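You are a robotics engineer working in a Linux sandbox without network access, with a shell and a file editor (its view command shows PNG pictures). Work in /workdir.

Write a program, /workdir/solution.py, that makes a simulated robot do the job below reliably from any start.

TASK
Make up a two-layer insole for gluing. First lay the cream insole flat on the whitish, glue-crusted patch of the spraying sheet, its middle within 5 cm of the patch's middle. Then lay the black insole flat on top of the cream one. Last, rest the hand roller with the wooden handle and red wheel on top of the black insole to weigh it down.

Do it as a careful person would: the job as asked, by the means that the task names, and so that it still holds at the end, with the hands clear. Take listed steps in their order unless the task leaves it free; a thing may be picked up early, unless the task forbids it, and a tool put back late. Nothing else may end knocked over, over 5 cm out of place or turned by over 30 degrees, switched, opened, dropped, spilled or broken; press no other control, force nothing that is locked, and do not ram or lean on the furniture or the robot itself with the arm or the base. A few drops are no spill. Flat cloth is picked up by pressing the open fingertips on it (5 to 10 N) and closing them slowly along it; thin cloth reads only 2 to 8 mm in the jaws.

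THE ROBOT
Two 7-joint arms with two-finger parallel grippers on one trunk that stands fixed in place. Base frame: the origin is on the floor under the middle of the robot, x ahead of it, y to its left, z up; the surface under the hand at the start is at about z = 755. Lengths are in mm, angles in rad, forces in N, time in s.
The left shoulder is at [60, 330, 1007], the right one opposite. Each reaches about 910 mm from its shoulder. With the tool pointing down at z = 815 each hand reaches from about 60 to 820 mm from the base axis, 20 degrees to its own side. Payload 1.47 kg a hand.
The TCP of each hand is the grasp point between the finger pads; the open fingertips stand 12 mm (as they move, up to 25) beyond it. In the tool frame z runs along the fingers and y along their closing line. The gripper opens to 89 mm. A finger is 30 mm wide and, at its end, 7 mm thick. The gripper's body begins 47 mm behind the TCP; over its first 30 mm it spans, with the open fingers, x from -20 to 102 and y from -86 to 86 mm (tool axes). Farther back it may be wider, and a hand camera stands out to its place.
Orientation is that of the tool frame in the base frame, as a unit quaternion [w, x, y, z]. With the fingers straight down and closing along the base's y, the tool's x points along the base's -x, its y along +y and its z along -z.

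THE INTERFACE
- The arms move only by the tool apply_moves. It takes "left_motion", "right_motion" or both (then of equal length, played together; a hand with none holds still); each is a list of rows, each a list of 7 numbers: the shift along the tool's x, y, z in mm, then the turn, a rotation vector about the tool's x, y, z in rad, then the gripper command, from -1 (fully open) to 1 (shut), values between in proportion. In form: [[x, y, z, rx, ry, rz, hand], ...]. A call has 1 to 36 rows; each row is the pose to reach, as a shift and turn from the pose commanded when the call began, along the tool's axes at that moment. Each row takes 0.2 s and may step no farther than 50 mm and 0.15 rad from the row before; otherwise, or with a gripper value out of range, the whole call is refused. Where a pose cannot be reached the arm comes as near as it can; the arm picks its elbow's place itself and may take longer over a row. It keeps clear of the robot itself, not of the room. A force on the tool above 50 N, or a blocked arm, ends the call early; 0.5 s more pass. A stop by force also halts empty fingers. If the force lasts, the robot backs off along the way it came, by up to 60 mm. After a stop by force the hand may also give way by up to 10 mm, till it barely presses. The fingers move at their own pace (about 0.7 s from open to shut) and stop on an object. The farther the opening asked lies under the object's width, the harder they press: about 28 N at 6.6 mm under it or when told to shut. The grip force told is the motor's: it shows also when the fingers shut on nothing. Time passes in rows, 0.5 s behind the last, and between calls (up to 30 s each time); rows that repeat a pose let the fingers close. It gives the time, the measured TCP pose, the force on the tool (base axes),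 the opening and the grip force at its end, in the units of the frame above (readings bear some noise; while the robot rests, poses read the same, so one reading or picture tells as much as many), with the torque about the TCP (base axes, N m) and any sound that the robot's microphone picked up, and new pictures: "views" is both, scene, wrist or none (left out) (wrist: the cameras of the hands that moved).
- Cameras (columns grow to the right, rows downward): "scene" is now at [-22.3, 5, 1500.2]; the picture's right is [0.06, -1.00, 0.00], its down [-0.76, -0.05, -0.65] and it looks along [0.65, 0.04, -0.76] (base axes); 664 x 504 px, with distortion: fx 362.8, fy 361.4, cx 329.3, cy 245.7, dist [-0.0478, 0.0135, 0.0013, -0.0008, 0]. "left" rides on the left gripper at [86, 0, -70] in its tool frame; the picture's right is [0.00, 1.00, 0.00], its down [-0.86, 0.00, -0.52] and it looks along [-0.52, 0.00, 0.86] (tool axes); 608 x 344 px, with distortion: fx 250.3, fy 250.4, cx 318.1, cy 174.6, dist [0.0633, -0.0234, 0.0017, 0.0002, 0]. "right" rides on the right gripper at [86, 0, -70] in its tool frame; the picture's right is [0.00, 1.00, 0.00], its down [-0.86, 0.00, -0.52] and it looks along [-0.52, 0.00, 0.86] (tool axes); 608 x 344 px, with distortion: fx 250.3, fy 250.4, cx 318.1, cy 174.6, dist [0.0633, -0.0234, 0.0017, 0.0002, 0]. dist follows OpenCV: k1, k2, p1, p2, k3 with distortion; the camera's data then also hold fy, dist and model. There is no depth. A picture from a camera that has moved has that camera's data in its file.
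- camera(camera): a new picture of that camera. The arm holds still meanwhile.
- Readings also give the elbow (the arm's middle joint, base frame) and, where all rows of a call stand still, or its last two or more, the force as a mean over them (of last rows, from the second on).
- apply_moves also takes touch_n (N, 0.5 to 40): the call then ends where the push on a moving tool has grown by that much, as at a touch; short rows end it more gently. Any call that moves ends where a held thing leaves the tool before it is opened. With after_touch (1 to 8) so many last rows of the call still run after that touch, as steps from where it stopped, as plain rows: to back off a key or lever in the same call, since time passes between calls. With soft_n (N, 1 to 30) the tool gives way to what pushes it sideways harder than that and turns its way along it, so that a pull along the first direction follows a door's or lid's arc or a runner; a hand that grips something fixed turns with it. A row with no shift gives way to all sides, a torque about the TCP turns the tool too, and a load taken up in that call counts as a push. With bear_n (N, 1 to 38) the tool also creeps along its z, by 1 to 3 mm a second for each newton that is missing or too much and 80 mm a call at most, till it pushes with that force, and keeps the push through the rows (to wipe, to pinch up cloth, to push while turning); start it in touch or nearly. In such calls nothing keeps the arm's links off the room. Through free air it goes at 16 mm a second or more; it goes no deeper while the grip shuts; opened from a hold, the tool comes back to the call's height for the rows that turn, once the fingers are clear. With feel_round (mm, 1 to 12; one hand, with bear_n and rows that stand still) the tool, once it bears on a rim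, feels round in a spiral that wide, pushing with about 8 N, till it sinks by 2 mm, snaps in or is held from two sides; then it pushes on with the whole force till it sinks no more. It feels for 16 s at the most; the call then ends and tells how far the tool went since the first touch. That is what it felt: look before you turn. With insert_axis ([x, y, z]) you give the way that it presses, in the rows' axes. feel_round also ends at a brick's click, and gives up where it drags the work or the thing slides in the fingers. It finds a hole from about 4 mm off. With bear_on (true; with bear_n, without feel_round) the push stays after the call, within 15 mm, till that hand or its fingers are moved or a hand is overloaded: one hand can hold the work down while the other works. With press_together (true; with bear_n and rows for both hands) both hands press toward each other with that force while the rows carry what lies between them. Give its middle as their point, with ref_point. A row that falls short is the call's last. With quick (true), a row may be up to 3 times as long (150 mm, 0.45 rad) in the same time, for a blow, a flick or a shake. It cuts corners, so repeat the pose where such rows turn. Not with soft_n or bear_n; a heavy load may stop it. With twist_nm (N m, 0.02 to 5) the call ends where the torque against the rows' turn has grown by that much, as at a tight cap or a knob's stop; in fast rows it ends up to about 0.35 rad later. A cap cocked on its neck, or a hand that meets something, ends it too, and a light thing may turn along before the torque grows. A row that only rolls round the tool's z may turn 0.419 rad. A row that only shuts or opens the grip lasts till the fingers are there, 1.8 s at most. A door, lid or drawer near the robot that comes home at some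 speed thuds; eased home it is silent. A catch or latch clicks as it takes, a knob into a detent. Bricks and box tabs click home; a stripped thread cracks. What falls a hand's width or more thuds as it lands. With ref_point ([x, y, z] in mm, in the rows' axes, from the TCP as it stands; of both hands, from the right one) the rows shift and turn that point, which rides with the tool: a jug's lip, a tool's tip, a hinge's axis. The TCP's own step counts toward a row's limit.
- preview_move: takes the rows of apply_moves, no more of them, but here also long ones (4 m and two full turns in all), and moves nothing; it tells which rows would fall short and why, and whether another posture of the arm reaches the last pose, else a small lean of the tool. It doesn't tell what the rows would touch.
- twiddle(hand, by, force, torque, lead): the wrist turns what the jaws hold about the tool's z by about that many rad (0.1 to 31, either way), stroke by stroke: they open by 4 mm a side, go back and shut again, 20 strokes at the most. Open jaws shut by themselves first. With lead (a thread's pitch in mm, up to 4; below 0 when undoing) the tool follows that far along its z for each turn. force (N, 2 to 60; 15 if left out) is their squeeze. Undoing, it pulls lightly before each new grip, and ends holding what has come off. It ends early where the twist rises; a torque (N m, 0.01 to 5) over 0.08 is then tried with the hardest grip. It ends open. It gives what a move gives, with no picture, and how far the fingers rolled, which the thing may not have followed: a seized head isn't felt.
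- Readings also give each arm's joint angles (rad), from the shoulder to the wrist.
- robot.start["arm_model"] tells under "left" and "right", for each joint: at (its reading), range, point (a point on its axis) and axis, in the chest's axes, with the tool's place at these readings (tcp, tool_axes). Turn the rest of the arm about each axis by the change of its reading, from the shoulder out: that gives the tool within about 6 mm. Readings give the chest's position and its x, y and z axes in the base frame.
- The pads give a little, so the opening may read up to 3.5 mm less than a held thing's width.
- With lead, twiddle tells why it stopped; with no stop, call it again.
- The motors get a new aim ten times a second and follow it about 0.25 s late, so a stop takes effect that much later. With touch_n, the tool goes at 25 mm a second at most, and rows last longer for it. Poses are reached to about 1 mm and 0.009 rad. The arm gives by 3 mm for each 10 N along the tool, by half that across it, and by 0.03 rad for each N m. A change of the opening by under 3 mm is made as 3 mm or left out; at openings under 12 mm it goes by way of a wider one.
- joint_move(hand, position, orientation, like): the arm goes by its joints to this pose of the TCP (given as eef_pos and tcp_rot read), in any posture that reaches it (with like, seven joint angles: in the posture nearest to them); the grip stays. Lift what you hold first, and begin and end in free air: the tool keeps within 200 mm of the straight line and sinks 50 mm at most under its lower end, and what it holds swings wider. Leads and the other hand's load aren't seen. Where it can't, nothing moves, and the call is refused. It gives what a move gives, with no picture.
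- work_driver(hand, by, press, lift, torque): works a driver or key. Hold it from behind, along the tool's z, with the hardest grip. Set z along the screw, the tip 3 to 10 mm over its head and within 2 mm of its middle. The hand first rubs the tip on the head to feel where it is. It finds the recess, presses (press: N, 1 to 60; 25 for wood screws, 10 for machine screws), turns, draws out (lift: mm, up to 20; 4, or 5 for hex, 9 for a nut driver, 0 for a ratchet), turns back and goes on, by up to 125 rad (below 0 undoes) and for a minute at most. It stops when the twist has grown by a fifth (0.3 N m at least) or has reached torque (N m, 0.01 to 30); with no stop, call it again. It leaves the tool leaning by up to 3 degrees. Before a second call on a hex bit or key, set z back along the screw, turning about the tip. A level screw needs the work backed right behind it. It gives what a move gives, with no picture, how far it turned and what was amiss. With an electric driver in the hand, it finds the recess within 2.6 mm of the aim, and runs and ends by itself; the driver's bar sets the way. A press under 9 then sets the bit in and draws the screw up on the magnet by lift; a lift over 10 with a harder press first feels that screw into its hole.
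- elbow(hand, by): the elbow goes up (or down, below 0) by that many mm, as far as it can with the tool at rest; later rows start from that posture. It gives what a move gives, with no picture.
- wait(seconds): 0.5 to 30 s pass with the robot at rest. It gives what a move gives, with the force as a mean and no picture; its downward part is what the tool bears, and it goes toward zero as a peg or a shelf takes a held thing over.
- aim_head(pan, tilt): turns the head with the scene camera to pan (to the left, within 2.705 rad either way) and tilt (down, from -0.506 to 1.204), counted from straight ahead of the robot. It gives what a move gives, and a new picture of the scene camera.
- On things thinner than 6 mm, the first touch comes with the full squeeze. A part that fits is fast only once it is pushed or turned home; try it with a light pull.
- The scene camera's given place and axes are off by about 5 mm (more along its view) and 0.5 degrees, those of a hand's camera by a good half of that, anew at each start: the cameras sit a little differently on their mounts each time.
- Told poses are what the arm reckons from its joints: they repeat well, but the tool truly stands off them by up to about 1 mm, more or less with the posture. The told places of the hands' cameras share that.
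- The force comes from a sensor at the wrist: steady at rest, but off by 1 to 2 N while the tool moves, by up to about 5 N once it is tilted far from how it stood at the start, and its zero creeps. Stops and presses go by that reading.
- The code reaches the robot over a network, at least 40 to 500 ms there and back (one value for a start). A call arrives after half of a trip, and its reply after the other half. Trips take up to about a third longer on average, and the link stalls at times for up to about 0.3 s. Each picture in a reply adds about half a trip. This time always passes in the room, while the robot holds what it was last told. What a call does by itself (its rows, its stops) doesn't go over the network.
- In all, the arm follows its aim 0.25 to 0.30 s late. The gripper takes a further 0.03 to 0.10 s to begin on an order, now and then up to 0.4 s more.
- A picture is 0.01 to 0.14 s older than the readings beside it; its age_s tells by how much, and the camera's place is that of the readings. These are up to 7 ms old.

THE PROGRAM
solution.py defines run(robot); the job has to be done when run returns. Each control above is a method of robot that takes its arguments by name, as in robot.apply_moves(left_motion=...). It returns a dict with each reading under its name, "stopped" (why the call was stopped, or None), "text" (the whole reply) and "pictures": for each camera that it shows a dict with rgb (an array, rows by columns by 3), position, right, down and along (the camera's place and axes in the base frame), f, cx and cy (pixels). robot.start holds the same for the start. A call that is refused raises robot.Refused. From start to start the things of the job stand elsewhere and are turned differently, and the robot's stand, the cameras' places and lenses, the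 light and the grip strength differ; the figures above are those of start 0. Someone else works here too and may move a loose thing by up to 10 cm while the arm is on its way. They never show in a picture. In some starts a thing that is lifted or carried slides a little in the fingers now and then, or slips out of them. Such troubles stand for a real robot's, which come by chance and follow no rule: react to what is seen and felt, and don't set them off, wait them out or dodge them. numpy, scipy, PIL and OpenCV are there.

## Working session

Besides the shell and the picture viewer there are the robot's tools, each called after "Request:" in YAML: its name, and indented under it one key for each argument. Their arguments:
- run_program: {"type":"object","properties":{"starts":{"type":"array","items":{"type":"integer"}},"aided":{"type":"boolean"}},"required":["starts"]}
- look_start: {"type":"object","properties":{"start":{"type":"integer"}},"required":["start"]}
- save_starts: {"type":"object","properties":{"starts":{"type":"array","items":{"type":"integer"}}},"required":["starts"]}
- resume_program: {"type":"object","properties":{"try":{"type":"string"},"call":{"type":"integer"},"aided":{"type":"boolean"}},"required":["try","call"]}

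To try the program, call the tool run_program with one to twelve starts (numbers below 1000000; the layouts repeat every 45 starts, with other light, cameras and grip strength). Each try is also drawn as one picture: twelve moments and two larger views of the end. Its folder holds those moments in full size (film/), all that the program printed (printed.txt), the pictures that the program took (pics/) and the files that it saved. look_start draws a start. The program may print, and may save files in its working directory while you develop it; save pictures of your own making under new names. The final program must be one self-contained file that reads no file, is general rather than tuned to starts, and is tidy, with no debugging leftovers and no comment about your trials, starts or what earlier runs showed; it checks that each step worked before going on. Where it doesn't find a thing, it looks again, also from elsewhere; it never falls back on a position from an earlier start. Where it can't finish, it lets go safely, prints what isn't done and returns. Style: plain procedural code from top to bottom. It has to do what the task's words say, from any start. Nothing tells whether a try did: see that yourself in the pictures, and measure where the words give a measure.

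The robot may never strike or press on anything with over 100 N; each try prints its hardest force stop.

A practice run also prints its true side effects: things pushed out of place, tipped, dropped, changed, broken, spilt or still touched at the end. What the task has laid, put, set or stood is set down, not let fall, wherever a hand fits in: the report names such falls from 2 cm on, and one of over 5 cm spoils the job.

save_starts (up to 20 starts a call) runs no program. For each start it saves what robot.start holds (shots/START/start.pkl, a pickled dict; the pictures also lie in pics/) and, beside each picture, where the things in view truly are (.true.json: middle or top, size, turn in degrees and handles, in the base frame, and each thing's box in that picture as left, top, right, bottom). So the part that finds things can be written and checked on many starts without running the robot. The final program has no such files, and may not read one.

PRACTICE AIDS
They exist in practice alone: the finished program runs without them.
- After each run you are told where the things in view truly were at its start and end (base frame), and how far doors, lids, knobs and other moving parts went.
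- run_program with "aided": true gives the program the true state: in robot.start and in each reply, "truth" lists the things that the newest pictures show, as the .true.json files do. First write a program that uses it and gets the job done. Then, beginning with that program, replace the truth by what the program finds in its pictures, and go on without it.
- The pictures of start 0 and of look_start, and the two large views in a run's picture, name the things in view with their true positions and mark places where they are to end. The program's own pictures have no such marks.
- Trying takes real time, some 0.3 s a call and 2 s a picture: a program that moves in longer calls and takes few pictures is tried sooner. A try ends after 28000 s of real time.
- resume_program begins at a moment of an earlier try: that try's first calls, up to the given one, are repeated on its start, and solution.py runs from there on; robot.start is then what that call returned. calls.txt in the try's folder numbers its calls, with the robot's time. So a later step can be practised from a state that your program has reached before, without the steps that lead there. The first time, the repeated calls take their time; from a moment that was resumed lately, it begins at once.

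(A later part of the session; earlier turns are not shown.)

```bash
cd /workdir/dev; ls; wc -l p*.py; cat p1_head.py p2_vision.py
```

```text
b.sh
base.py
core.py
e1.py
e2.py
e3.py
e4.py
e5.py
e6.py
e7.py
e8.py
h.py
lg.sh
lib.py
m.png
m2.png
outline.py
p1_head.py
p2_vision.py
p3_motion.py
p4_handle.py
p5_run.py
plan.py
reach.py
roll.py
t1.py
t2.py
tab.py
tv.py
wrap.py
  110 p1_head.py
  203 p2_vision.py
  138 p3_motion.py
  173 p4_handle.py
  104 p5_run.py
   26 plan.py
  754 total
"""Lay the cream insole on the glue patch, the black one on it and the roller on top.

The left arm does all the work and looks with its own camera; the right one is parked.
Lengths are in mm, angles in rad. A place on the bench is (x, y, turn). A hand pose is
(x, y, z, heading, lean): the fingers point down and lean towards the heading.
"""
import cv2
import numpy as np
from scipy import ndimage
from scipy.optimize import minimize
from scipy.spatial.transform import Rotation

BENCH = 755.0
SHOULDER = np.array([60.0, 330.0, 1007.0])
CAMERA = np.array([86.0, 0.0, -70.0])
OPEN = 89.0

# Outline of a 250 mm insole from heel to toe: station, right edge, left edge.
SOLE = np.array([
    (-125, 7, 7), (-124, 1, 14), (-121, -4.5, 22), (-116, -10.5, 28.5), (-110, -15.5, 34),
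    (-100, -20, 39), (-90, -22.5, 40.5), (-80, -23.5, 40.5), (-60, -25, 38), (-40, -28, 34.5),
    (-20, -32.5, 32.5), (0, -38, 34), (20, -42.5, 38), (40, -45, 42.5), (60, -45, 45.5),
    (80, -41, 43.5), (90, -37, 40.5), (100, -32, 37), (110, -25, 31), (116, -19, 25.5),
    (121, -12.5, 18.5), (124, -5.5, 10.5), (125, 2.5, 2.5)])
# Outline of the roller from the end of its handle to its wheel: station, half width.
ROLLER_SIDE = np.array([
    (-78, 0), (-76, 6), (-68, 11.5), (-20, 13.5), (27, 8.5), (27, 2.5), (48, 2.5), (48, 28),
    (52, 30), (78, 30), (78, 23), (97, 23), (97, 0)])
WHEEL = np.array([77.5, 0.0])

SOLE_RIM = np.vstack([SOLE[:, [0, 1]], SOLE[::-1][:, [0, 2]]])
ROLLER_RIM = np.vstack([ROLLER_SIDE * (1, -1), ROLLER_SIDE[::-1]])
RIM = {'cream': SOLE_RIM, 'black': SOLE_RIM * 1.08, 'roller': ROLLER_RIM}
LEVEL = {'cream': BENCH + 2, 'black': BENCH + 5, 'roller': BENCH + 13}
TOP_DOWN = ('roller', 'black', 'cream')
TITLE = {'cream': 'the cream insole', 'black': 'the black insole', 'roller': 'the roller'}

# Insoles are pinched across their waist, the roller across its frame: place on the thing, width.
GRIP = {'cream': ((-40, 3, -0.16), 62), 'black': ((-43, 3.3, -0.16), 67), 'roller': ((62, 0, 0), 61)}
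LEANS = (-0.3, 0, 0.2, 0.35, 0.5, 0.62, 0.74, 0.85)
# Places of the roller on the black insole: wheel towards the toe, wheel towards the heel.
ROLLER_RESTS = ((-15, 5, -0.06), (25, 4, np.pi))
# Where to look for things: distance and direction from the shoulder.
SEARCH = ((830, -0.3), (700, 0.3), (400, -0.5), (650, -0.1), (830, 0.1), (400, -1.0),
          (830, 0.5), (330, 0), (620, 0.6), (620, -0.6))
ROUNDS = 24


# ---------------------------------------------------------------- plane geometry

def unit(angle):
    return np.array([np.cos(angle), np.sin(angle)])


def wrap(angle):
    return (angle + np.pi) % (2 * np.pi) - np.pi


def bearing(point):
    """Direction from the shoulder to a point."""
    return np.arctan2(point[1] - SHOULDER[1], point[0] - SHOULDER[0])


def from_shoulder(distance, direction):
    return SHOULDER[:2] + distance * unit(direction)


def to_bench(place, points):
    c, s = unit(place[2])
    return np.asarray(points, float) @ np.array([[c, s], [-s, c]]) + place[:2]


def to_thing(place, points):
    c, s = unit(place[2])
    return (np.asarray(points, float) - place[:2]) @ np.array([[c, -s], [s, c]])


def place_on(place, relative):
    """The place on the bench of something that is placed relative to a thing."""
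    return np.r_[to_bench(place, relative[:2]), place[2] + relative[2]]


def rim_samples(name, count=120):
    """Evenly spaced points of a thing's outline, and the outline's direction at them."""
    rim = RIM[name] @ (1, 1j)
    run = np.r_[0, np.cumsum(abs(np.diff(rim)))]
    at = (np.arange(count) + 0.5) * run[-1] / count
    points = np.interp(at, run, rim)
    along = np.interp(at + 1.5, run, rim) - np.interp(at - 1.5, run, rim)
    return np.c_[points.real, points.imag], along / abs(along)


def depth_inside(name, place, points):
    """How far bench points lie inside a thing's outline (below 0: outside)."""
    rim = to_bench(place, RIM[name]).astype(np.float32)
    return np.array([cv2.pointPolygonTest(rim, (float(x), float(y)), True)
                     for x, y in np.reshape(points, (-1, 2))])


def clearance(name, place, other, other_place):
    """Least distance between two outlines (below 0: they overlap)."""
    return -depth_inside(name, place, to_bench(other_place, rim_samples(other, 60)[0])).max()


def mismatch(name, place, other_place):
    """Largest distance between like points of a thing at two places."""
    shifts = to_bench(place, RIM[name]) - to_bench(other_place, RIM[name])
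    return np.linalg.norm(shifts, axis=1).max()


# ---------------------------------------------------------------- pictures

def tool_frame(reply, hand='left'):
    w, x, y, z = reply[hand + '_tcp_rot']
    return np.array(reply[hand + '_eef_pos'], float), Rotation.from_quat([x, y, z, w]).as_matrix()


def fingertip(gap):
    """How far the fingertips stand beyond the TCP at this opening."""
    return np.interp(gap, (0, 30, 50, 60, 70, 80, 89), (24.5, 25, 23, 21.3, 18.7, 15.7, 12.5))


def project(picture, points):
    """Pixels of points in the base frame; far outside the picture where they can't be seen."""
    ray = points - np.asarray(picture['position'])
    depth = np.maximum(ray @ picture['along'], 1e-3)
    x, y = ray @ picture['right'] / depth, ray @ picture['down'] / depth
    r2 = x * x + y * y
    k1, k2, p1, p2, k3 = picture['dist']
    gain = np.where(r2 < 2.8, 1 + k1 * r2 + k2 * r2 ** 2 + k3 * r2 ** 3, 1)
    u = x * gain + np.where(r2 < 2.8, 2 * p1 * x * y + p2 * (r2 + 2 * x * x), 0)
    v = y * gain + np.where(r2 < 2.8, 2 * p2 * x * y + p1 * (r2 + 2 * y * y), 0)
    pixels = np.stack([u * picture['f'] + picture['cx'], v * picture['fy'] + picture['cy']], -1)
    return np.clip(pixels, -5000, 5000).astype(np.float32)


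def prepare(reply):
    """The hand's picture with its colours (brightness, redness, blueness) and a finger mask."""
    picture = dict(reply['pictures']['left'])
    r, g, b = cv2.split(np.log(cv2.GaussianBlur(np.float32(picture['rgb']), (0, 0), 0.8) + 6))
    picture['colour'] = np.dstack([(r + g + b) / 3, r - g, b - g])
    free = np.zeros(r.shape, np.uint8)
    free[3:-3, 3:-3] = 1
    tcp, axes = tool_frame(reply)
    half, tip = reply['left_finger_gap'] / 2, fingertip(reply['left_finger_gap'])
    for side in (1, -1):
        finger = [(x, side * y, z) for x in (-18, 18) for y, z in (
            (half - 3, tip + 2), (half + 10, tip + 2), (half - 3, tip - 55), (half + 15, tip - 55))]
        linkage = [(x, side * y, z) for x in (-18, 18) for y, z in (
            (half, tip - 45), (half + 20, tip - 45), (half, -55), (65, -55))]
        for part in (finger, linkage):
            pixels = project(picture, tcp + np.array(part) @ axes.T)
            cv2.fillConvexPoly(free, cv2.convexHull(np.int32(pixels)), 0)
    picture['free'] = free
    return picture


def plan_view(picture, middle, reach, level, cell):
    """The picture redrawn as a square map of a level plane; rows run along x, columns along y."""
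    ticks = np.arange(-reach, reach + cell / 2, cell)
    x, y = np.meshgrid(middle[0] + ticks, middle[1] + ticks, indexing='ij')
    pixels = project(picture, np.dstack([x, y, np.full_like(x, level)]))
    pixel_size = (picture['position'][2] - level) / picture['f']
    colour = cv2.GaussianBlur(picture['colour'], (0, 0), max(0.3, 0.6 * cell / pixel_size))
    colour = cv2.remap(colour, pixels, None, cv2.INTER_LINEAR, borderMode=cv2.BORDER_REPLICATE)
    seen = cv2.remap(picture['free'], pixels, None, cv2.INTER_NEAREST)
    slopes = np.gradient(colour * np.float32((1, 2.5, 2.5)), cell, axis=(0, 1))
    edges = ((slopes[0] + 1j * slopes[1]) ** 2).sum(2) * seen
    faint = 0.025 / np.hypot(cell, pixel_size)
    return {'corner': np.array([x[0, 0], y[0, 0]]), 'cell': cell, 'colour': colour,
            'seen': seen.astype(np.float32), 'edges': edges / (abs(edges) + faint ** 2),
            'sharp': edges / np.sqrt(abs(edges) + faint ** 2) / faint}


def sample(view, layer, points):
    return ndimage.map_coordinates(layer, ((points - view['corner']) / view['cell']).T, order=1)


def colour_at(view, points):
    """Median colour at those of the points that are in sight, or None."""
    points = points[sample(view, view['seen'], points) > 0.99]
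    if len(points) < 3:
        return None
    return np.array([np.median(sample(view, view['colour'][..., k], points)) for k in range(3)])


def rough_places(view, name, count=5):
    """The places in a map where edges agree best with a thing's outline."""
    points, along = rim_samples(name)
    half = int(np.linalg.norm(points, axis=1).max() / view['cell']) + 2
    layers = [np.float32(view['edges'].real), np.float32(view['edges'].imag)]
    best = np.full(view['seen'].shape, -np.inf)
    best_turn = np.zeros_like(best)
    for turn in np.radians(np.arange(0, 360, 4)):
        cells = np.rint(to_bench(np.array([0, 0, turn]), points) / view['cell']).astype(int) + half
        stencil = np.zeros((2 * half + 1,) * 2, np.complex64)
        np.add.at(stencil, tuple(cells.T), -(along * np.exp(1j * turn)) ** 2)
        score = sum(cv2.filter2D(layer, -1, np.float32(part), borderType=cv2.BORDER_CONSTANT)
                    for layer, part in zip(layers, (stencil.real, stencil.imag)))
        best_turn[score > best] = turn
        best = np.maximum(best, score)
    peaks = np.argwhere(best == ndimage.maximum_filter(best, 9))
    peaks = peaks[np.argsort(-best[tuple(peaks.T)])[:count]]
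    return [np.r_[view['corner'] + peak * view['cell'], best_turn[tuple(peak)]] for peak in peaks]


def fit_outline(picture, name, guess, level):
    """Refine a place; gives it with how well edges follow the outline and how much is in sight."""
    points, along = rim_samples(name)

    def agreement(view, layer, place):
        values = sample(view, view[layer], to_bench(place, points))
        return -(values * np.conj(along * np.exp(1j * place[2])) ** 2).real

    place, scale = np.array(guess, float), np.array([1, 1, 0.01])
    for cell, layer in ((4, 'edges'), (1.2, 'sharp')):
        view = plan_view(picture, place, 175, level, cell)
        simplex = place / scale + np.vstack([np.zeros(3), np.eye(3) * cell])
        place = scale * minimize(lambda q: -agreement(view, layer, q * scale).mean(), place / scale,
                                 method='Nelder-Mead', options={
                                     'initial_simplex': simplex, 'xatol': 0.1, 'fatol': 1e-3}).x
    in_sight = sample(view, view['seen'], to_bench(place, points)) > 0.99
    quality = agreement(view, 'edges', place)[in_sight].sum() / max(in_sight.sum(), 1)
    return place, quality, in_sight.mean(), view


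def has_its_colour(view, name, place):
    """Whether the inside of a fitted outline is coloured like that thing."""
    points = rim_samples(name)[0]
    around = colour_at(view, to_bench(place, points * (1.15, 1.5)))
    if name == 'roller':
        wheel = WHEEL + np.mgrid[-10:11:5, -12:13:6].reshape(2, -1).T
        inside = colour_at(view, to_bench(place, wheel))
    else:
        inside = colour_at(view, to_bench(place, points * (0.9, 0.75)))
    if inside is None or around is None:
        return False
    if name == 'roller':
        return inside[1] > max(around[1] + 0.2, 0.5)
    if name == 'black':
        return inside[0] < around[0] - 0.1 and inside[1] - inside[2] < 0.55
    return inside[0] > around[0] - 0.15 and inside[1] < 0.45 and inside[2] < -0.08


def judge(picture, name, guess, level, least_seen):
    """A refined place and its merit, which is 0 unless the thing really shows there."""
    place, quality, seen, view = fit_outline(picture, name, guess, level)
    good = quality > (0.45 if name == 'roller' else 0.72) and seen > least_seen
    return place, quality * np.sqrt(seen) * (good and has_its_colour(view, name, place))


def confirm(picture, name, guess, level=None):
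    """The thing's exact place if the picture shows it about where guessed, else None."""
    place, merit = judge(picture, name, guess, level or LEVEL[name], 0.2)
    return place if merit else None


def ground_view(picture, level):
    camera, along = picture['position'], picture['along']
    height = camera[2] - level
    return plan_view(picture, camera[:2] - along[:2] * height / along[2], 1.5 * height, level, 3)


def detect(picture, name):
    """The thing's place anywhere in the picture, or None."""
    guesses = rough_places(ground_view(picture, LEVEL[name]), name)
    least_seen = 0.6 if name == 'roller' else 0.35
    fits = [judge(picture, name, guess, LEVEL[name], least_seen) for guess in guesses]
    place, merit = max(fits, key=lambda fit: fit[1])
    return place if merit else None


def share_in_sight(picture, name, place):
    points = to_bench(place, rim_samples(name)[0])
    pixels = project(picture, np.c_[points, np.full(len(points), LEVEL[name])])
    return cv2.remap(picture['free'], pixels[None], None, cv2.INTER_NEAREST).mean()


def blank_out(picture, name, place):
    """Mark a thing's footprint as out of sight, for what may lie under it."""
    points = to_bench(place, RIM[name] * (1.04, 1.12))
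    pixels = project(picture, np.c_[points, np.full(len(points), LEVEL[name])])
    cv2.fillPoly(picture['free'], [np.int32(pixels)], 0)


def patch_middle(picture, cream_colour):
    """Middle of the glue crust, which is whiter than the cream insole but not bluish; or None."""
    view = ground_view(picture, BENCH)
    light, red, blue = cv2.split(cv2.GaussianBlur(view['colour'], (0, 0), 1.5) - cream_colour)
    crust = (view['seen'] > 0) & (light > -0.7) & (red < 0.02) & (blue > 0.025) & (blue < 0.18)
    labels, count = ndimage.label(ndimage.binary_opening(crust, np.ones((7, 7))))
    if not count:
        return None
    cells = np.argwhere(labels == 1 + np.bincount(labels.ravel())[1:].argmax())
    low, high = np.percentile(view['corner'] + cells * view['cell'], (1, 99), axis=0)
    return (low + high) / 2 if 200 < min(high - low) and max(high - low) < 500 else None


def observe(picture, seen):
    """Update the places of the things that are lost or should show in this picture."""
    due = [name for name in TOP_DOWN
           if seen[name] is None or share_in_sight(picture, name, seen[name]) > 0.6]
    for name in due:
        place = None if seen[name] is None else confirm(picture, name, seen[name])
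        if place is None:
            place = detect(picture, name)
        if place is not None:
            seen[name] = place
            blank_out(picture, name, place)
        elif seen[name] is not None and share_in_sight(picture, name, seen[name]) > 0.5:
            seen[name] = None
```

```bash
cd /workdir/dev; cat p3_motion.py p4_handle.py
```

```text
# ---------------------------------------------------------------- moving the hand

class Setback(Exception):
    """A step did not come out as planned."""


def hand_axes(pose):
    """The tool's axes, with the camera on the side that the fingers lean to."""
    heading, lean, roll = pose[3:]
    return Rotation.from_euler('ZXY', (heading, roll, -lean)).as_matrix() * (1, -1, -1)


def tip_offset(pose, gap):
    """From the TCP to the lowest edge of the fingertips, in the base frame."""
    return hand_axes(pose) @ (-15 * np.clip(pose[4] / 0.2, -1, 1), 0, fingertip(gap))


def hand_pose(arm):
    tcp, axes = tool_frame(arm['reply'])
    heading = np.arctan2(axes[0, 1], -axes[1, 1])
    lean = np.arctan2(axes[:2, 2] @ unit(heading), axes[:2, 0] @ unit(heading))
    pose = np.r_[tcp, heading, lean, -np.arcsin(axes[2, 1])]
    pose[:3] += tip_offset(pose, max(arm['gap'], arm['width']))
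    return pose


def raised(pose, by):
    return pose + (0, 0, by, 0, 0, 0)


def at_height(pose, height):
    return raised(pose, height - pose[2])


def stretch(pose):
    """How far from the shoulder the wrist has to be for this pose."""
    axis = hand_axes(pose)[:, 2]
    span = pose[:3] - tip_offset(pose, 80) - 247 * axis - SHOULDER
    along = span @ axis
    return np.hypot(along, np.sqrt(span @ span - along ** 2) - 76)


def reachable(pose):
    return 170 < stretch(pose) < 640 and abs(wrap(pose[3] - bearing(pose))) < 2.7


def poses_between(start, goal, shares):
    """Poses on the way; the hand never turns through the heading that faces the shoulder."""
    start, goal = np.array(start), np.array(goal)
    for pose in (start, goal):
        pose[3] = bearing(pose) + wrap(pose[3] - bearing(pose))
    return start + np.outer(shares, goal - start)


def play(arm, poses, gaps, **options):
    """Run through poses and openings, a row each; gives the reason of a stop, if any."""
    for first in range(0, len(poses), 36):
        tcp, axes = tool_frame(arm['reply'])
        rows = []
        for pose, gap in list(zip(poses, gaps))[first:first + 36]:
            shift = (pose[:3] - tip_offset(pose, max(gap, arm['width'])) - tcp) @ axes
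            turn = Rotation.from_matrix(axes.T @ hand_axes(pose)).as_rotvec()
            rows.append(np.r_[shift, turn, 1 - 2 * gap / OPEN].tolist())
        arm['reply'], arm['gap'] = arm['robot'].apply_moves(left_motion=rows, **options), gap
        if arm['reply']['stopped']:
            break
    return arm['reply']['stopped']


def move(arm, goal, gap=None, step=40):
    """Ease the fingertips to a pose and an opening, and check that they got there."""
    start, end = poses_between(hand_pose(arm), goal, (0, 1))
    size = (np.linalg.norm((end - start)[:3]) / step + np.linalg.norm((end - start)[3:]) / 0.13)
    count = min(int(size * np.pi / 2) + 2, 36)
    shares = (1 - np.cos(np.pi * np.arange(1, count + 1) / count)) / 2
    if size * np.pi / 2 > count:
        move(arm, (start + end) / 2, gap, step)
        return move(arm, goal, gap, step)
    gaps = np.full(count, arm['gap'] if gap is None else gap)
    stopped = play(arm, poses_between(start, end, shares), gaps)
    if stopped or np.linalg.norm(hand_pose(arm)[:3] - goal[:3]) > 10:
        raise Setback(stopped or 'the hand fell short of its pose')


def touch_down(arm, pose, lowest, force=2):
    """Sink slowly over a pose until something is felt; gives the height of that."""
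    heights = np.arange(hand_pose(arm)[2] - 2, lowest - 2, -2)
    poses = [at_height(pose, height) for height in heights]
    if not play(arm, poses, [arm['gap']] * len(poses), touch_n=force):
        raise Setback('nothing was felt under the hand')
    return hand_pose(arm)[2]


def work_fingers(arm, pose, gap):
    """Open or shut the fingers slowly while their tips keep their place."""
    gaps = np.linspace(arm['gap'], gap, max(int(abs(gap - arm['gap']) / 3.5), 1) + 1)[1:]
    gaps = np.r_[gaps, gap, gap]
    stopped = play(arm, [pose] * len(gaps), gaps)
    if stopped:
        raise Setback(stopped)


def photograph(arm):
    return prepare({**arm['reply'], 'pictures': arm['robot'].camera(camera='left')['pictures']})


def view_pose(spot, height):
    """A pose from which the camera looks at a spot as steeply as the arm allows."""
    heading = bearing(spot)
    wanted = np.linalg.norm(spot[:2] - SHOULDER[:2]) - 30
    for radius in sorted(range(300, 900, 10), key=lambda radius: abs(radius - wanted)):
        lean = np.clip(0.54 + np.arctan2(wanted - radius, height), 0, 0.8)
        pose = np.r_[SHOULDER[:2] + radius * unit(heading), BENCH + height, heading, lean, 0]
        pose[:3] += tip_offset(pose, OPEN) - hand_axes(pose) @ CAMERA
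        if 230 < stretch(pose) < 610:
            break
    return pose


def look(arm, spot, height):
    move(arm, view_pose(np.array(spot, float), height), OPEN)
    return photograph(arm)


def take_start_poses(arm):
    """Park the right hand at its own side and bring the left one over the bench."""
    robot = arm['robot']
    tcp, axes = tool_frame(arm['reply'], 'right')
    shift = (np.array([330, -450, BENCH + 300]) - tcp) @ axes
    count = int(np.linalg.norm(shift) / 40) + 1
    robot.apply_moves(right_motion=[[*(shift * (k + 1) / count).tolist(), 0, 0, 0, -1]
                                    for k in range(count)])
    pose = view_pose(np.array([700.0, SHOULDER[1]]), 400)
    x, y, z, w = Rotation.from_matrix(hand_axes(pose)).as_quat().tolist()
    arm['reply'] = robot.joint_move(hand='left', position=(pose[:3] - tip_offset(pose, OPEN)).tolist(),
                                    orientation=[w, x, y, z], like=[0, 0, 0, 2, 0, 0.7, 0])


# ---------------------------------------------------------------- planning a move

def hold_pose(place, hold, height):
    """The hand's pose for a hold: a place on the thing and the fingers' lean."""
    x, y, heading = place_on(place, hold)
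    return np.array([x, y, height, heading, hold[3], 0])


def route(name, place, goal, hold, height):
    """Start, way point and end of a carry. The roller comes in from the front, past the gun."""
    start, end = hold_pose(place, hold, height), hold_pose(goal, hold, height)
    via = end.copy()
    if name == 'roller':
        via[:2] = from_shoulder(430, bearing(goal))
    else:
        via[:2] = 0.4 * start[:2] + 0.6 * end[:2]
    return start, via, end


def poses_along(start, via, end):
    shares = np.linspace(0, 1, 7)
    return [*poses_between(start, via, shares), *poses_between(via, end, shares[2::2])]


def choose_move(name, place, goals, failed):
    """The first goal that one hold can serve all the way, and the handiest such hold."""
    (station, offset, turn), _ = GRIP[name]
    holds = [(station, offset, turn + flip, lean) for flip in (0, np.pi) for lean in LEANS]
    holds = [hold for hold in holds if all(
        reachable(hold_pose(place, hold, BENCH + height)) for height in (0, 70))]
    for goal in goals:
        costs = {}
        for hold in holds:
            poses = poses_along(*route(name, place, goal, hold, BENCH))
            if all(reachable(pose) for pose in poses):
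                strain = max(abs(stretch(pose) - 410) for pose in poses)
                skew = max(abs(wrap(pose[3] - bearing(pose))) for pose in poses)
                costs[hold] = (abs(hold[3] - 0.5) + max(strain - 200, 0) / 60 + skew / 3
                               + failed.count(hold) / 4)
        if costs:
            return goal, min(costs, key=costs.get)
    return None, None


def carry_height(seen, name, goal, hold):
    """As low as will do, so that nothing can fall far; higher only to pass over the roller."""
    if name == 'roller':
        return BENCH + 19
    for pose in poses_along(*route(name, seen[name], goal, hold, BENCH)):
        turn = pose[3] - hold[2]
        place = np.r_[pose[:2] - to_bench(np.array([0, 0, turn]), hold[:2]), turn]
        if clearance(name, place, 'roller', seen['roller']) < 15:
            return BENCH + 42
    return BENCH + 16


# ---------------------------------------------------------------- handling things

def check_place(arm, seen, name, tolerance):
    """Look whether a thing still lies where it did, and note its place more exactly."""
    place = confirm(photograph(arm), name, seen[name])
    if place is None or mismatch(name, place, seen[name]) > tolerance:
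        raise Setback('it is not where it was seen')
    seen[name] = place


def check_grip(arm):
    reply = arm['reply']
    if reply['left_finger_gap'] < arm['gap'] + 1.2 or reply['left_grip_force'] < 4:
        raise Setback('the fingers hold nothing')


def stand_fingers(arm, pose, floor):
    """Feel the ground under each finger; gives the pose at which both stand on it."""
    spread = arm['gap'] + 10
    heights = []
    for roll in (-0.07, 0.07):
        tilted = at_height(np.r_[pose[:5], roll], BENCH + 14)
        move(arm, tilted)
        height = touch_down(arm, tilted, BENCH - 14)
        heights.append(max(height - abs(hand_pose(arm)[5]) * spread / 2, floor))
    if max(heights) > BENCH + 9:
        raise Setback('something is in the way of the fingers')
    move(arm, raised(hand_pose(arm), 4))
    roll = np.clip((heights[0] - heights[1]) / spread, -0.07, 0.07)
    return at_height(np.r_[pose[:5], roll], np.mean(heights))


def pick_up(arm, seen, name, hold):
    width = GRIP[name][1]
    for height, tolerance in ((70, 25), (30, 10)):
        move(arm, hold_pose(seen[name], hold, BENCH + height), width + (21 if name == 'roller' else 15))
        check_place(arm, seen, name, tolerance)
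    pose = hold_pose(seen[name], hold, BENCH)
    on_cream = name == 'black' and depth_inside('cream', seen['cream'], pose[:2])[0] > 0
    pose = stand_fingers(arm, pose, BENCH + 3.5 if on_cream else 0)
    pose = raised(pose, 4 if name == 'roller' else -0.3)
    move(arm, pose)
    check_place(arm, seen, name, 8)
    arm['width'] = width - 2
    work_fingers(arm, pose, width - 14)
    check_grip(arm)


def release(arm, pose):
    """Open the fingers where they are and take them up out of the way."""
    if arm['width']:
        work_fingers(arm, raised(pose, 0.5), arm['width'] + 18)
        arm['width'] = 0
    move(arm, at_height(np.r_[pose[:5], 0], max(pose[2], BENCH + 70)))


def set_down(arm, name, goal, hold):
    """Put the thing down, and set it right if it has shifted in the fingers."""
    for tries_left in (2, 1, 0):
        pose = hold_pose(goal, hold, hand_pose(arm)[2])
        move(arm, pose, step=15)
        pose[2] = touch_down(arm, pose, BENCH - 14, 3)
        check_grip(arm)
        place = confirm(photograph(arm), name, goal, pose[2] + (13 if name == 'roller' else 3))
        if place is None or mismatch(name, place, goal) < 4.5 or not tries_left:
            break
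        here = hand_pose(arm)
        hold = (*to_thing(place, here[:2]), here[3] - place[2], hold[3])
        move(arm, raised(pose, 9), step=15)
    release(arm, pose)


def carry_over(arm, seen, name, goal, hold):
    pick_up(arm, seen, name, hold)
    for pose in route(name, seen[name], goal, hold, carry_height(seen, name, goal, hold)):
        move(arm, pose, step=25)
        check_grip(arm)
    set_down(arm, name, goal, hold)
    seen[name] = goal


def drag_nearer(arm, seen, name):
    """Draw an insole that lies out of reach towards the shoulder under the fingertips."""
    heading = bearing(seen[name])
    inner = np.vstack([rim_samples(name, 40)[0] * share for share in (0.1, 0.3, 0.5, 0.7)])
    poses = [np.r_[point, BENCH, heading, 0.8, 0] for point in to_bench(seen[name], inner)]
    poses = [pose for pose in poses if reachable(pose)]
    if name == 'roller' or not poses:
        raise Setback('it lies out of reach')
    best = seen[name][:2] + 18 * unit(heading)
    pose = min(poses, key=lambda pose: np.linalg.norm(pose[:2] - best))
    move(arm, raised(pose, 70), 25)
    move(arm, raised(pose, 16))
    check_place(arm, seen, name, 15)
    pose[2] = touch_down(arm, pose, BENCH - 14) - 2
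    stroke = [pose - np.r_[way * unit(heading), 0, 0, 0, 0] for way in range(0, 101, 5)]
    stopped = play(arm, stroke, [arm['gap']] * len(stroke))
    if stopped:
        raise Setback(stopped)
    release(arm, stroke[-1])
    seen[name] = None


def let_go(arm):
    """After a setback: put down whatever is still held, and rise."""
    try:
        if arm['width']:
            check_grip(arm)
            touch_down(arm, hand_pose(arm), BENCH - 14, 3)
    except Setback:
        pass
    try:
        release(arm, hand_pose(arm))
    except Setback as setback:
        print('Could not rise:', setback)
```

```bash
cd /workdir/dev; cat p5_run.py; cat b.sh wrap.py h.py lg.sh plan.py
```

```text
# ---------------------------------------------------------------- the job

def search(arm, seen):
    """Look round until the places of all three things are known."""
    for height in (400, 300):
        for spot in SEARCH:
            if all(place is not None for place in seen.values()):
                return
            observe(look(arm, from_shoulder(*spot), height), seen)
    lost = [name for name in TOP_DOWN if seen[name] is None]
    if lost:
        raise Setback('not found: ' + ', '.join(lost))


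def find_patch(arm, cream):
    """The middle of the glue patch, measured in a picture that is aimed at it."""
    view = ground_view(look(arm, cream, 400), BENCH)
    colour = colour_at(view, to_bench(cream, RIM['cream'] * 0.7))
    for spot in SEARCH if colour is not None else ():
        rough = patch_middle(look(arm, from_shoulder(*spot), 400), colour)
        if rough is not None:
            middle = patch_middle(look(arm, rough + 70 * unit(bearing(rough)), 440), colour)
            if middle is not None:
                return middle
    raise Setback('not found: the glue patch')


def lay_out(patch, seen):
    """The cream insole's goal, and free spots where things can be put down for a new hold."""
    for nearer in range(27, 43, 3):
        middle = to_bench(np.r_[patch, bearing(patch)], (-nearer, 16))
        goal = np.r_[middle, bearing(middle) + np.pi]
        if stretch(hold_pose(goal, np.r_[GRIP['black'][0], LEANS[-1]] + (0, 0, np.pi, 0), BENCH)) < 630:
            break
    beside = max(bearing(seen['black']), bearing(patch) + 0.66)
    return {'goal': goal,
            'cream': from_shoulder(630, bearing(patch) + 0.2),
            'black': from_shoulder(630, beside),
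            'roller': from_shoulder(430, bearing(middle))}


def open_step(seen, layout):
    """The first thing that isn't in place and its possible goals; None when all is done."""
    cream, black, roller = seen['cream'], seen['black'], seen['roller']
    if np.linalg.norm((cream - layout['goal'])[:2]) > 20 or mismatch('cream', cream, layout['goal']) > 60:
        return 'cream', [layout['goal']]
    if mismatch('black', black, cream) > 20:
        return 'black', [cream]
    feet = to_bench(roller, [WHEEL + (0, 18), WHEEL - (0, 18), (-65, 0)])
    if depth_inside('black', black, feet).min() < 3:
        return 'roller', [place_on(black, rest) for rest in ROLLER_RESTS]
    return None


def advance(arm, seen, layout, step, failed):
    """Make one move for a step: clear its way, bring its thing in reach or put it in place."""
    name, goals = step
    turns = [goal[2] for goal in goals]
    for other in TOP_DOWN[:TOP_DOWN.index(name)]:
        room = min(clearance(name, place, other, seen[other]) for place in (seen[name], goals[0]))
        if room < (10 if other == 'roller' else 25):
            name, goals, turns = other, [], [layout['goal'][2]]
            break
    changes = sorted(np.arange(-3, 3.1, 0.25), key=abs)
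    goals = goals + [np.r_[layout[name], turn + change] for change in changes for turn in turns]
    goal, hold = choose_move(name, seen[name], goals, failed)
    try:
        if goal is None:
            drag_nearer(arm, seen, name)
        else:
            carry_over(arm, seen, name, goal, hold)
    except Setback as setback:
        print(f'Setback with {TITLE[name]}: {setback}')
        failed.append(hold)
        seen[name] = None
        let_go(arm)
    observe(look(arm, hand_pose(arm)[:2] if seen[name] is None else goal, 300), seen)


def run(robot):
    arm = {'robot': robot, 'reply': robot.start, 'gap': OPEN, 'width': 0}
    seen = dict.fromkeys(TOP_DOWN)
    layout, failed, troubles = None, [], 0
    step = ('cream', [])
    take_start_poses(arm)
    for _ in range(ROUNDS):
        try:
            search(arm, seen)
            layout = layout or lay_out(find_patch(arm, seen['cream']), seen)
            step = open_step(seen, layout)
            if step is None:
                break
            advance(arm, seen, layout, step, failed)
        except (Setback, robot.Refused) as trouble:
            print('Trouble:', trouble)
            let_go(arm)
            troubles += 1
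            if troubles == 3:
                break
    if step is None:
        print('Done: the cream insole lies on the patch, the black one on it, the roller on top.')
    else:
        for name in TOP_DOWN[TOP_DOWN.index(step[0])::-1]:
            print(f'Not done: {TITLE[name]} is not in its place.')
#!/bin/bash
cd /workdir/dev
cat p1_head.py p2_vision.py p3_motion.py p4_handle.py p5_run.py > core.py
if [ "$1" = final ]; then cp core.py ../solution.py; else cat core.py wrap.py > ../solution.py; fi
python -c "import ast;ast.parse(open('../solution.py').read())"


# DEV WRAPPER
import time as _time
_log = open('log.txt', 'w', buffering=1)
_T = {}
_N = {'medium foam insole': 'cream', 'large black foam insole': 'black', 'hand roller': 'roller'}
_S = {'call': 0}
def _L(*a): print(*a, file=_log)
def _f(v):
    if v is None: return 'None'
    if isinstance(v, (np.ndarray, tuple, list)) and len(v) and np.isscalar(v[0]):
        return '(' + ','.join(f'{x:.1f}' if abs(x) > 7 else f'{x:.2f}' for x in v) + ')'
    if isinstance(v, (tuple, list)): return '[' + ' '.join(_f(x) for x in v[:3]) + ']'
    if isinstance(v, float): return f'{v:.2f}'
    if isinstance(v, dict): return '' if 'robot' in v or 'rgb' in v else '{' + ' '.join(f'{k}:{_f(x)}' for k, x in v.items()) + '}'
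    return str(v)
class _R:
    def __init__(s, r): s.r = r; s.start = r.start; s.Refused = r.Refused
    def __getattr__(s, n):
        def f(**k):
            _S['call'] += 1
            r = getattr(s.r, n)(**k)
            if n != 'camera':
                rows = len(k.get('left_motion', []))
                _L(f"    #{_S['call']} {n[:5]} n{rows} t{r['t']:.0f} {r['left_eef_pos']} F{r['left_ft_force']} gap {r['left_finger_gap']} {r['left_grip_force']}N j{r.get('left_joint angles')}", (r['stopped'] or '')[:70], 'SOUND' if 'thud' in r['text'] else '')
            else:
                o = ''
                for t in r.get('truth', []):
                    if t['name'] in _N:
                        _T[_N[t['name']]] = np.r_[t['centre'][:2], np.radians(t['yaw'])]
                        o += f" | {_N[t['name']]} {t['centre']} {np.radians(t['yaw']):.2f} t{t['tilt']} {t['foot_top_z']}"
                _L(f"    #{_S['call']} PIC", o)
            return r
        return f
def _wrap(name, before=False):
    fn = globals()[name]
    def g(*a, **k):
        if before: _L(name.upper(), ' '.join(_f(x) for x in a))
        t0 = _time.time()
        try: r = fn(*a, **k)
        except Setback as e:
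            _L('  !!', name, e); raise
        if not before:
            err = ''
            if name in ('confirm', 'detect') and r is not None and a[1] in _T:
                d = r - _T[a[1]]; err = f'err ({d[0]:.1f},{d[1]:.1f},{np.degrees(wrap(d[2])):.1f})'
            _L('  ', name, a[1] if name in ('confirm', 'detect') else '', '->', _f(r), err, _S.pop('q', '') if name=='confirm' else '')
        return r
    globals()[name] = g
_fo = fit_outline
def fit_outline(*a):
    r = _fo(*a); _S['q'] = f'q{r[1]:.2f} s{r[2]:.2f}'; return r
for _n in ('confirm', 'detect', 'patch_middle', 'touch_down', 'stand_fingers', 'lay_out', 'carry_height'): _wrap(_n)
for _n in ('carry_over', 'drag_nearer', 'set_down', 'let_go', 'open_step', 'look', 'release'): _wrap(_n, True)
_run = run
def run(robot): _run(_R(robot))
import glob,json,os,re
from lib import load,mont,start
import lib
exec(open('/workdir/dev/p1_head.py').read()+open('/workdir/dev/p2_vision.py').read())
def pic_from(path,gap=89):
    p=load(path)
    R=np.stack([None]*0 or [np.zeros(3)]*3,1)
    # tool axes from camera axes
    C=np.stack([p['right'],p['down'],p['along']],1)
    M=np.array([[0,-0.857,-0.515],[1,0,0],[0,-0.515,0.857]])
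    R=Rotation.from_matrix(C@M.T); tcp=p['position']-R.as_matrix()@(86,0,-70)
    x,y,z,w=R.as_quat()
    return prepare({'pictures':{'left':p},'left_tcp_rot':[w,x,y,z],'left_eef_pos':tcp,'left_finger_gap':gap})
NAMES={'cream':'medium foam insole','black':'large black foam insole','roller':'hand roller','patch':'spraying sheet'}
def truth(s):
    s%=45; T={}
    for c in ['scene','left','right']:
        for t in json.load(open(f'/workdir/shots/{s}/pics/000_{c}.true.json'))['things']: T.setdefault(t['name'],t)
    return {n:np.r_[T[m].get('centre',T[m].get('top'))[:2],np.radians(T[m]['yaw'])] for n,m in NAMES.items()}
def run_pics(r):
    """call number -> (file, gap, truth dict)"""
    files=sorted(glob.glob(f'/workdir/runs/{r}/pics/*_left.png'),key=lambda f:int(os.path.basename(f).split('_')[0]))[1:]
    out={}; gap=89; k=0
    for l in open(f'/workdir/runs/{r}/log.txt'):
        m=re.search(r' gap ([\d.]+)',l)
        if m: gap=float(m[1])
        m=re.match(r'\s+#(\d+) PIC',l)
        if m and k<len(files):
            T={a:np.array([float(x),float(y),float(t),float(z)]) for a,x,y,z,t in re.findall(r'\| (\w+) \[([-\d.]+), ([-\d.]+), ([-\d.]+)\] ([-\d.]+)',l)}
            out[int(m[1])]=(files[k],gap,T); k+=1
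    return out
def show(items,n=2,scale=1.3,gain=1.4):
    ims=[]
    for r,c in items:
        f,g,T=run_pics(r)[c]
        p=pic_from(f,g); im=np.uint8(np.clip(p['rgb']*gain,0,255))
        im[cv2.Canny(p['free']*255,50,100)>0]=(0,255,0)
        cv2.putText(im,f'{r} #{c}',(8,18),0,0.5,(255,255,0),1); ims.append(im)
    mont(ims,n,scale=scale)
#!/bin/bash
# short log
sed -E 's/ j\[[^]]*\]//' /workdir/runs/$1/log.txt | cut -c1-${2:-220}
from h import truth
from core import *
import time
for s in range(35):
    T=truth(s); seen={n:T[n] for n in TOP_DOWN}
    layout=lay_out(T['patch'][:2]+(10,-8),seen); o=f'{s:2d} goal {np.round(layout["goal"][:2]-T["patch"][:2])} '
    t0=time.time()
    for k in range(10):
        step=open_step(seen,layout)
        if step is None: break
        name,goals=step; turns=[g[2] for g in goals]
        for other in TOP_DOWN[:TOP_DOWN.index(name)]:
            room = min(clearance(name, place, other, seen[other]) for place in (seen[name], goals[0]))
            if room < (10 if other == 'roller' else 25):
                name, goals, turns = other, [], [layout['goal'][2]]; break
        n=len(goals)
        changes = sorted(np.arange(-3, 3.1, 0.25), key=abs)
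        goals = goals + [np.r_[layout[name], turn + change] for change in changes for turn in turns]
        goal,hold=choose_move(name,seen[name],goals,[])
        if goal is None:
            o+=f'| DRAG {name[0]} '; seen[name]=seen[name]-np.r_[55*unit(bearing(seen[name])),0]
        else:
            i=[g is goal for g in goals].index(True)
            st=[stretch(p) for p in poses_along(*route(name,seen[name],goal,hold,BENCH))]
            o+=f'| {name[0]}{"" if i<n else "(st%d)"%(i-n)} l{hold[3]} {min(st):.0f}-{max(st):.0f}{" HI" if carry_height(seen,name,goal,hold)>BENCH+30 else ""} '; seen[name]=goal
    print(o,f'{time.time()-t0:.1f}s')
```

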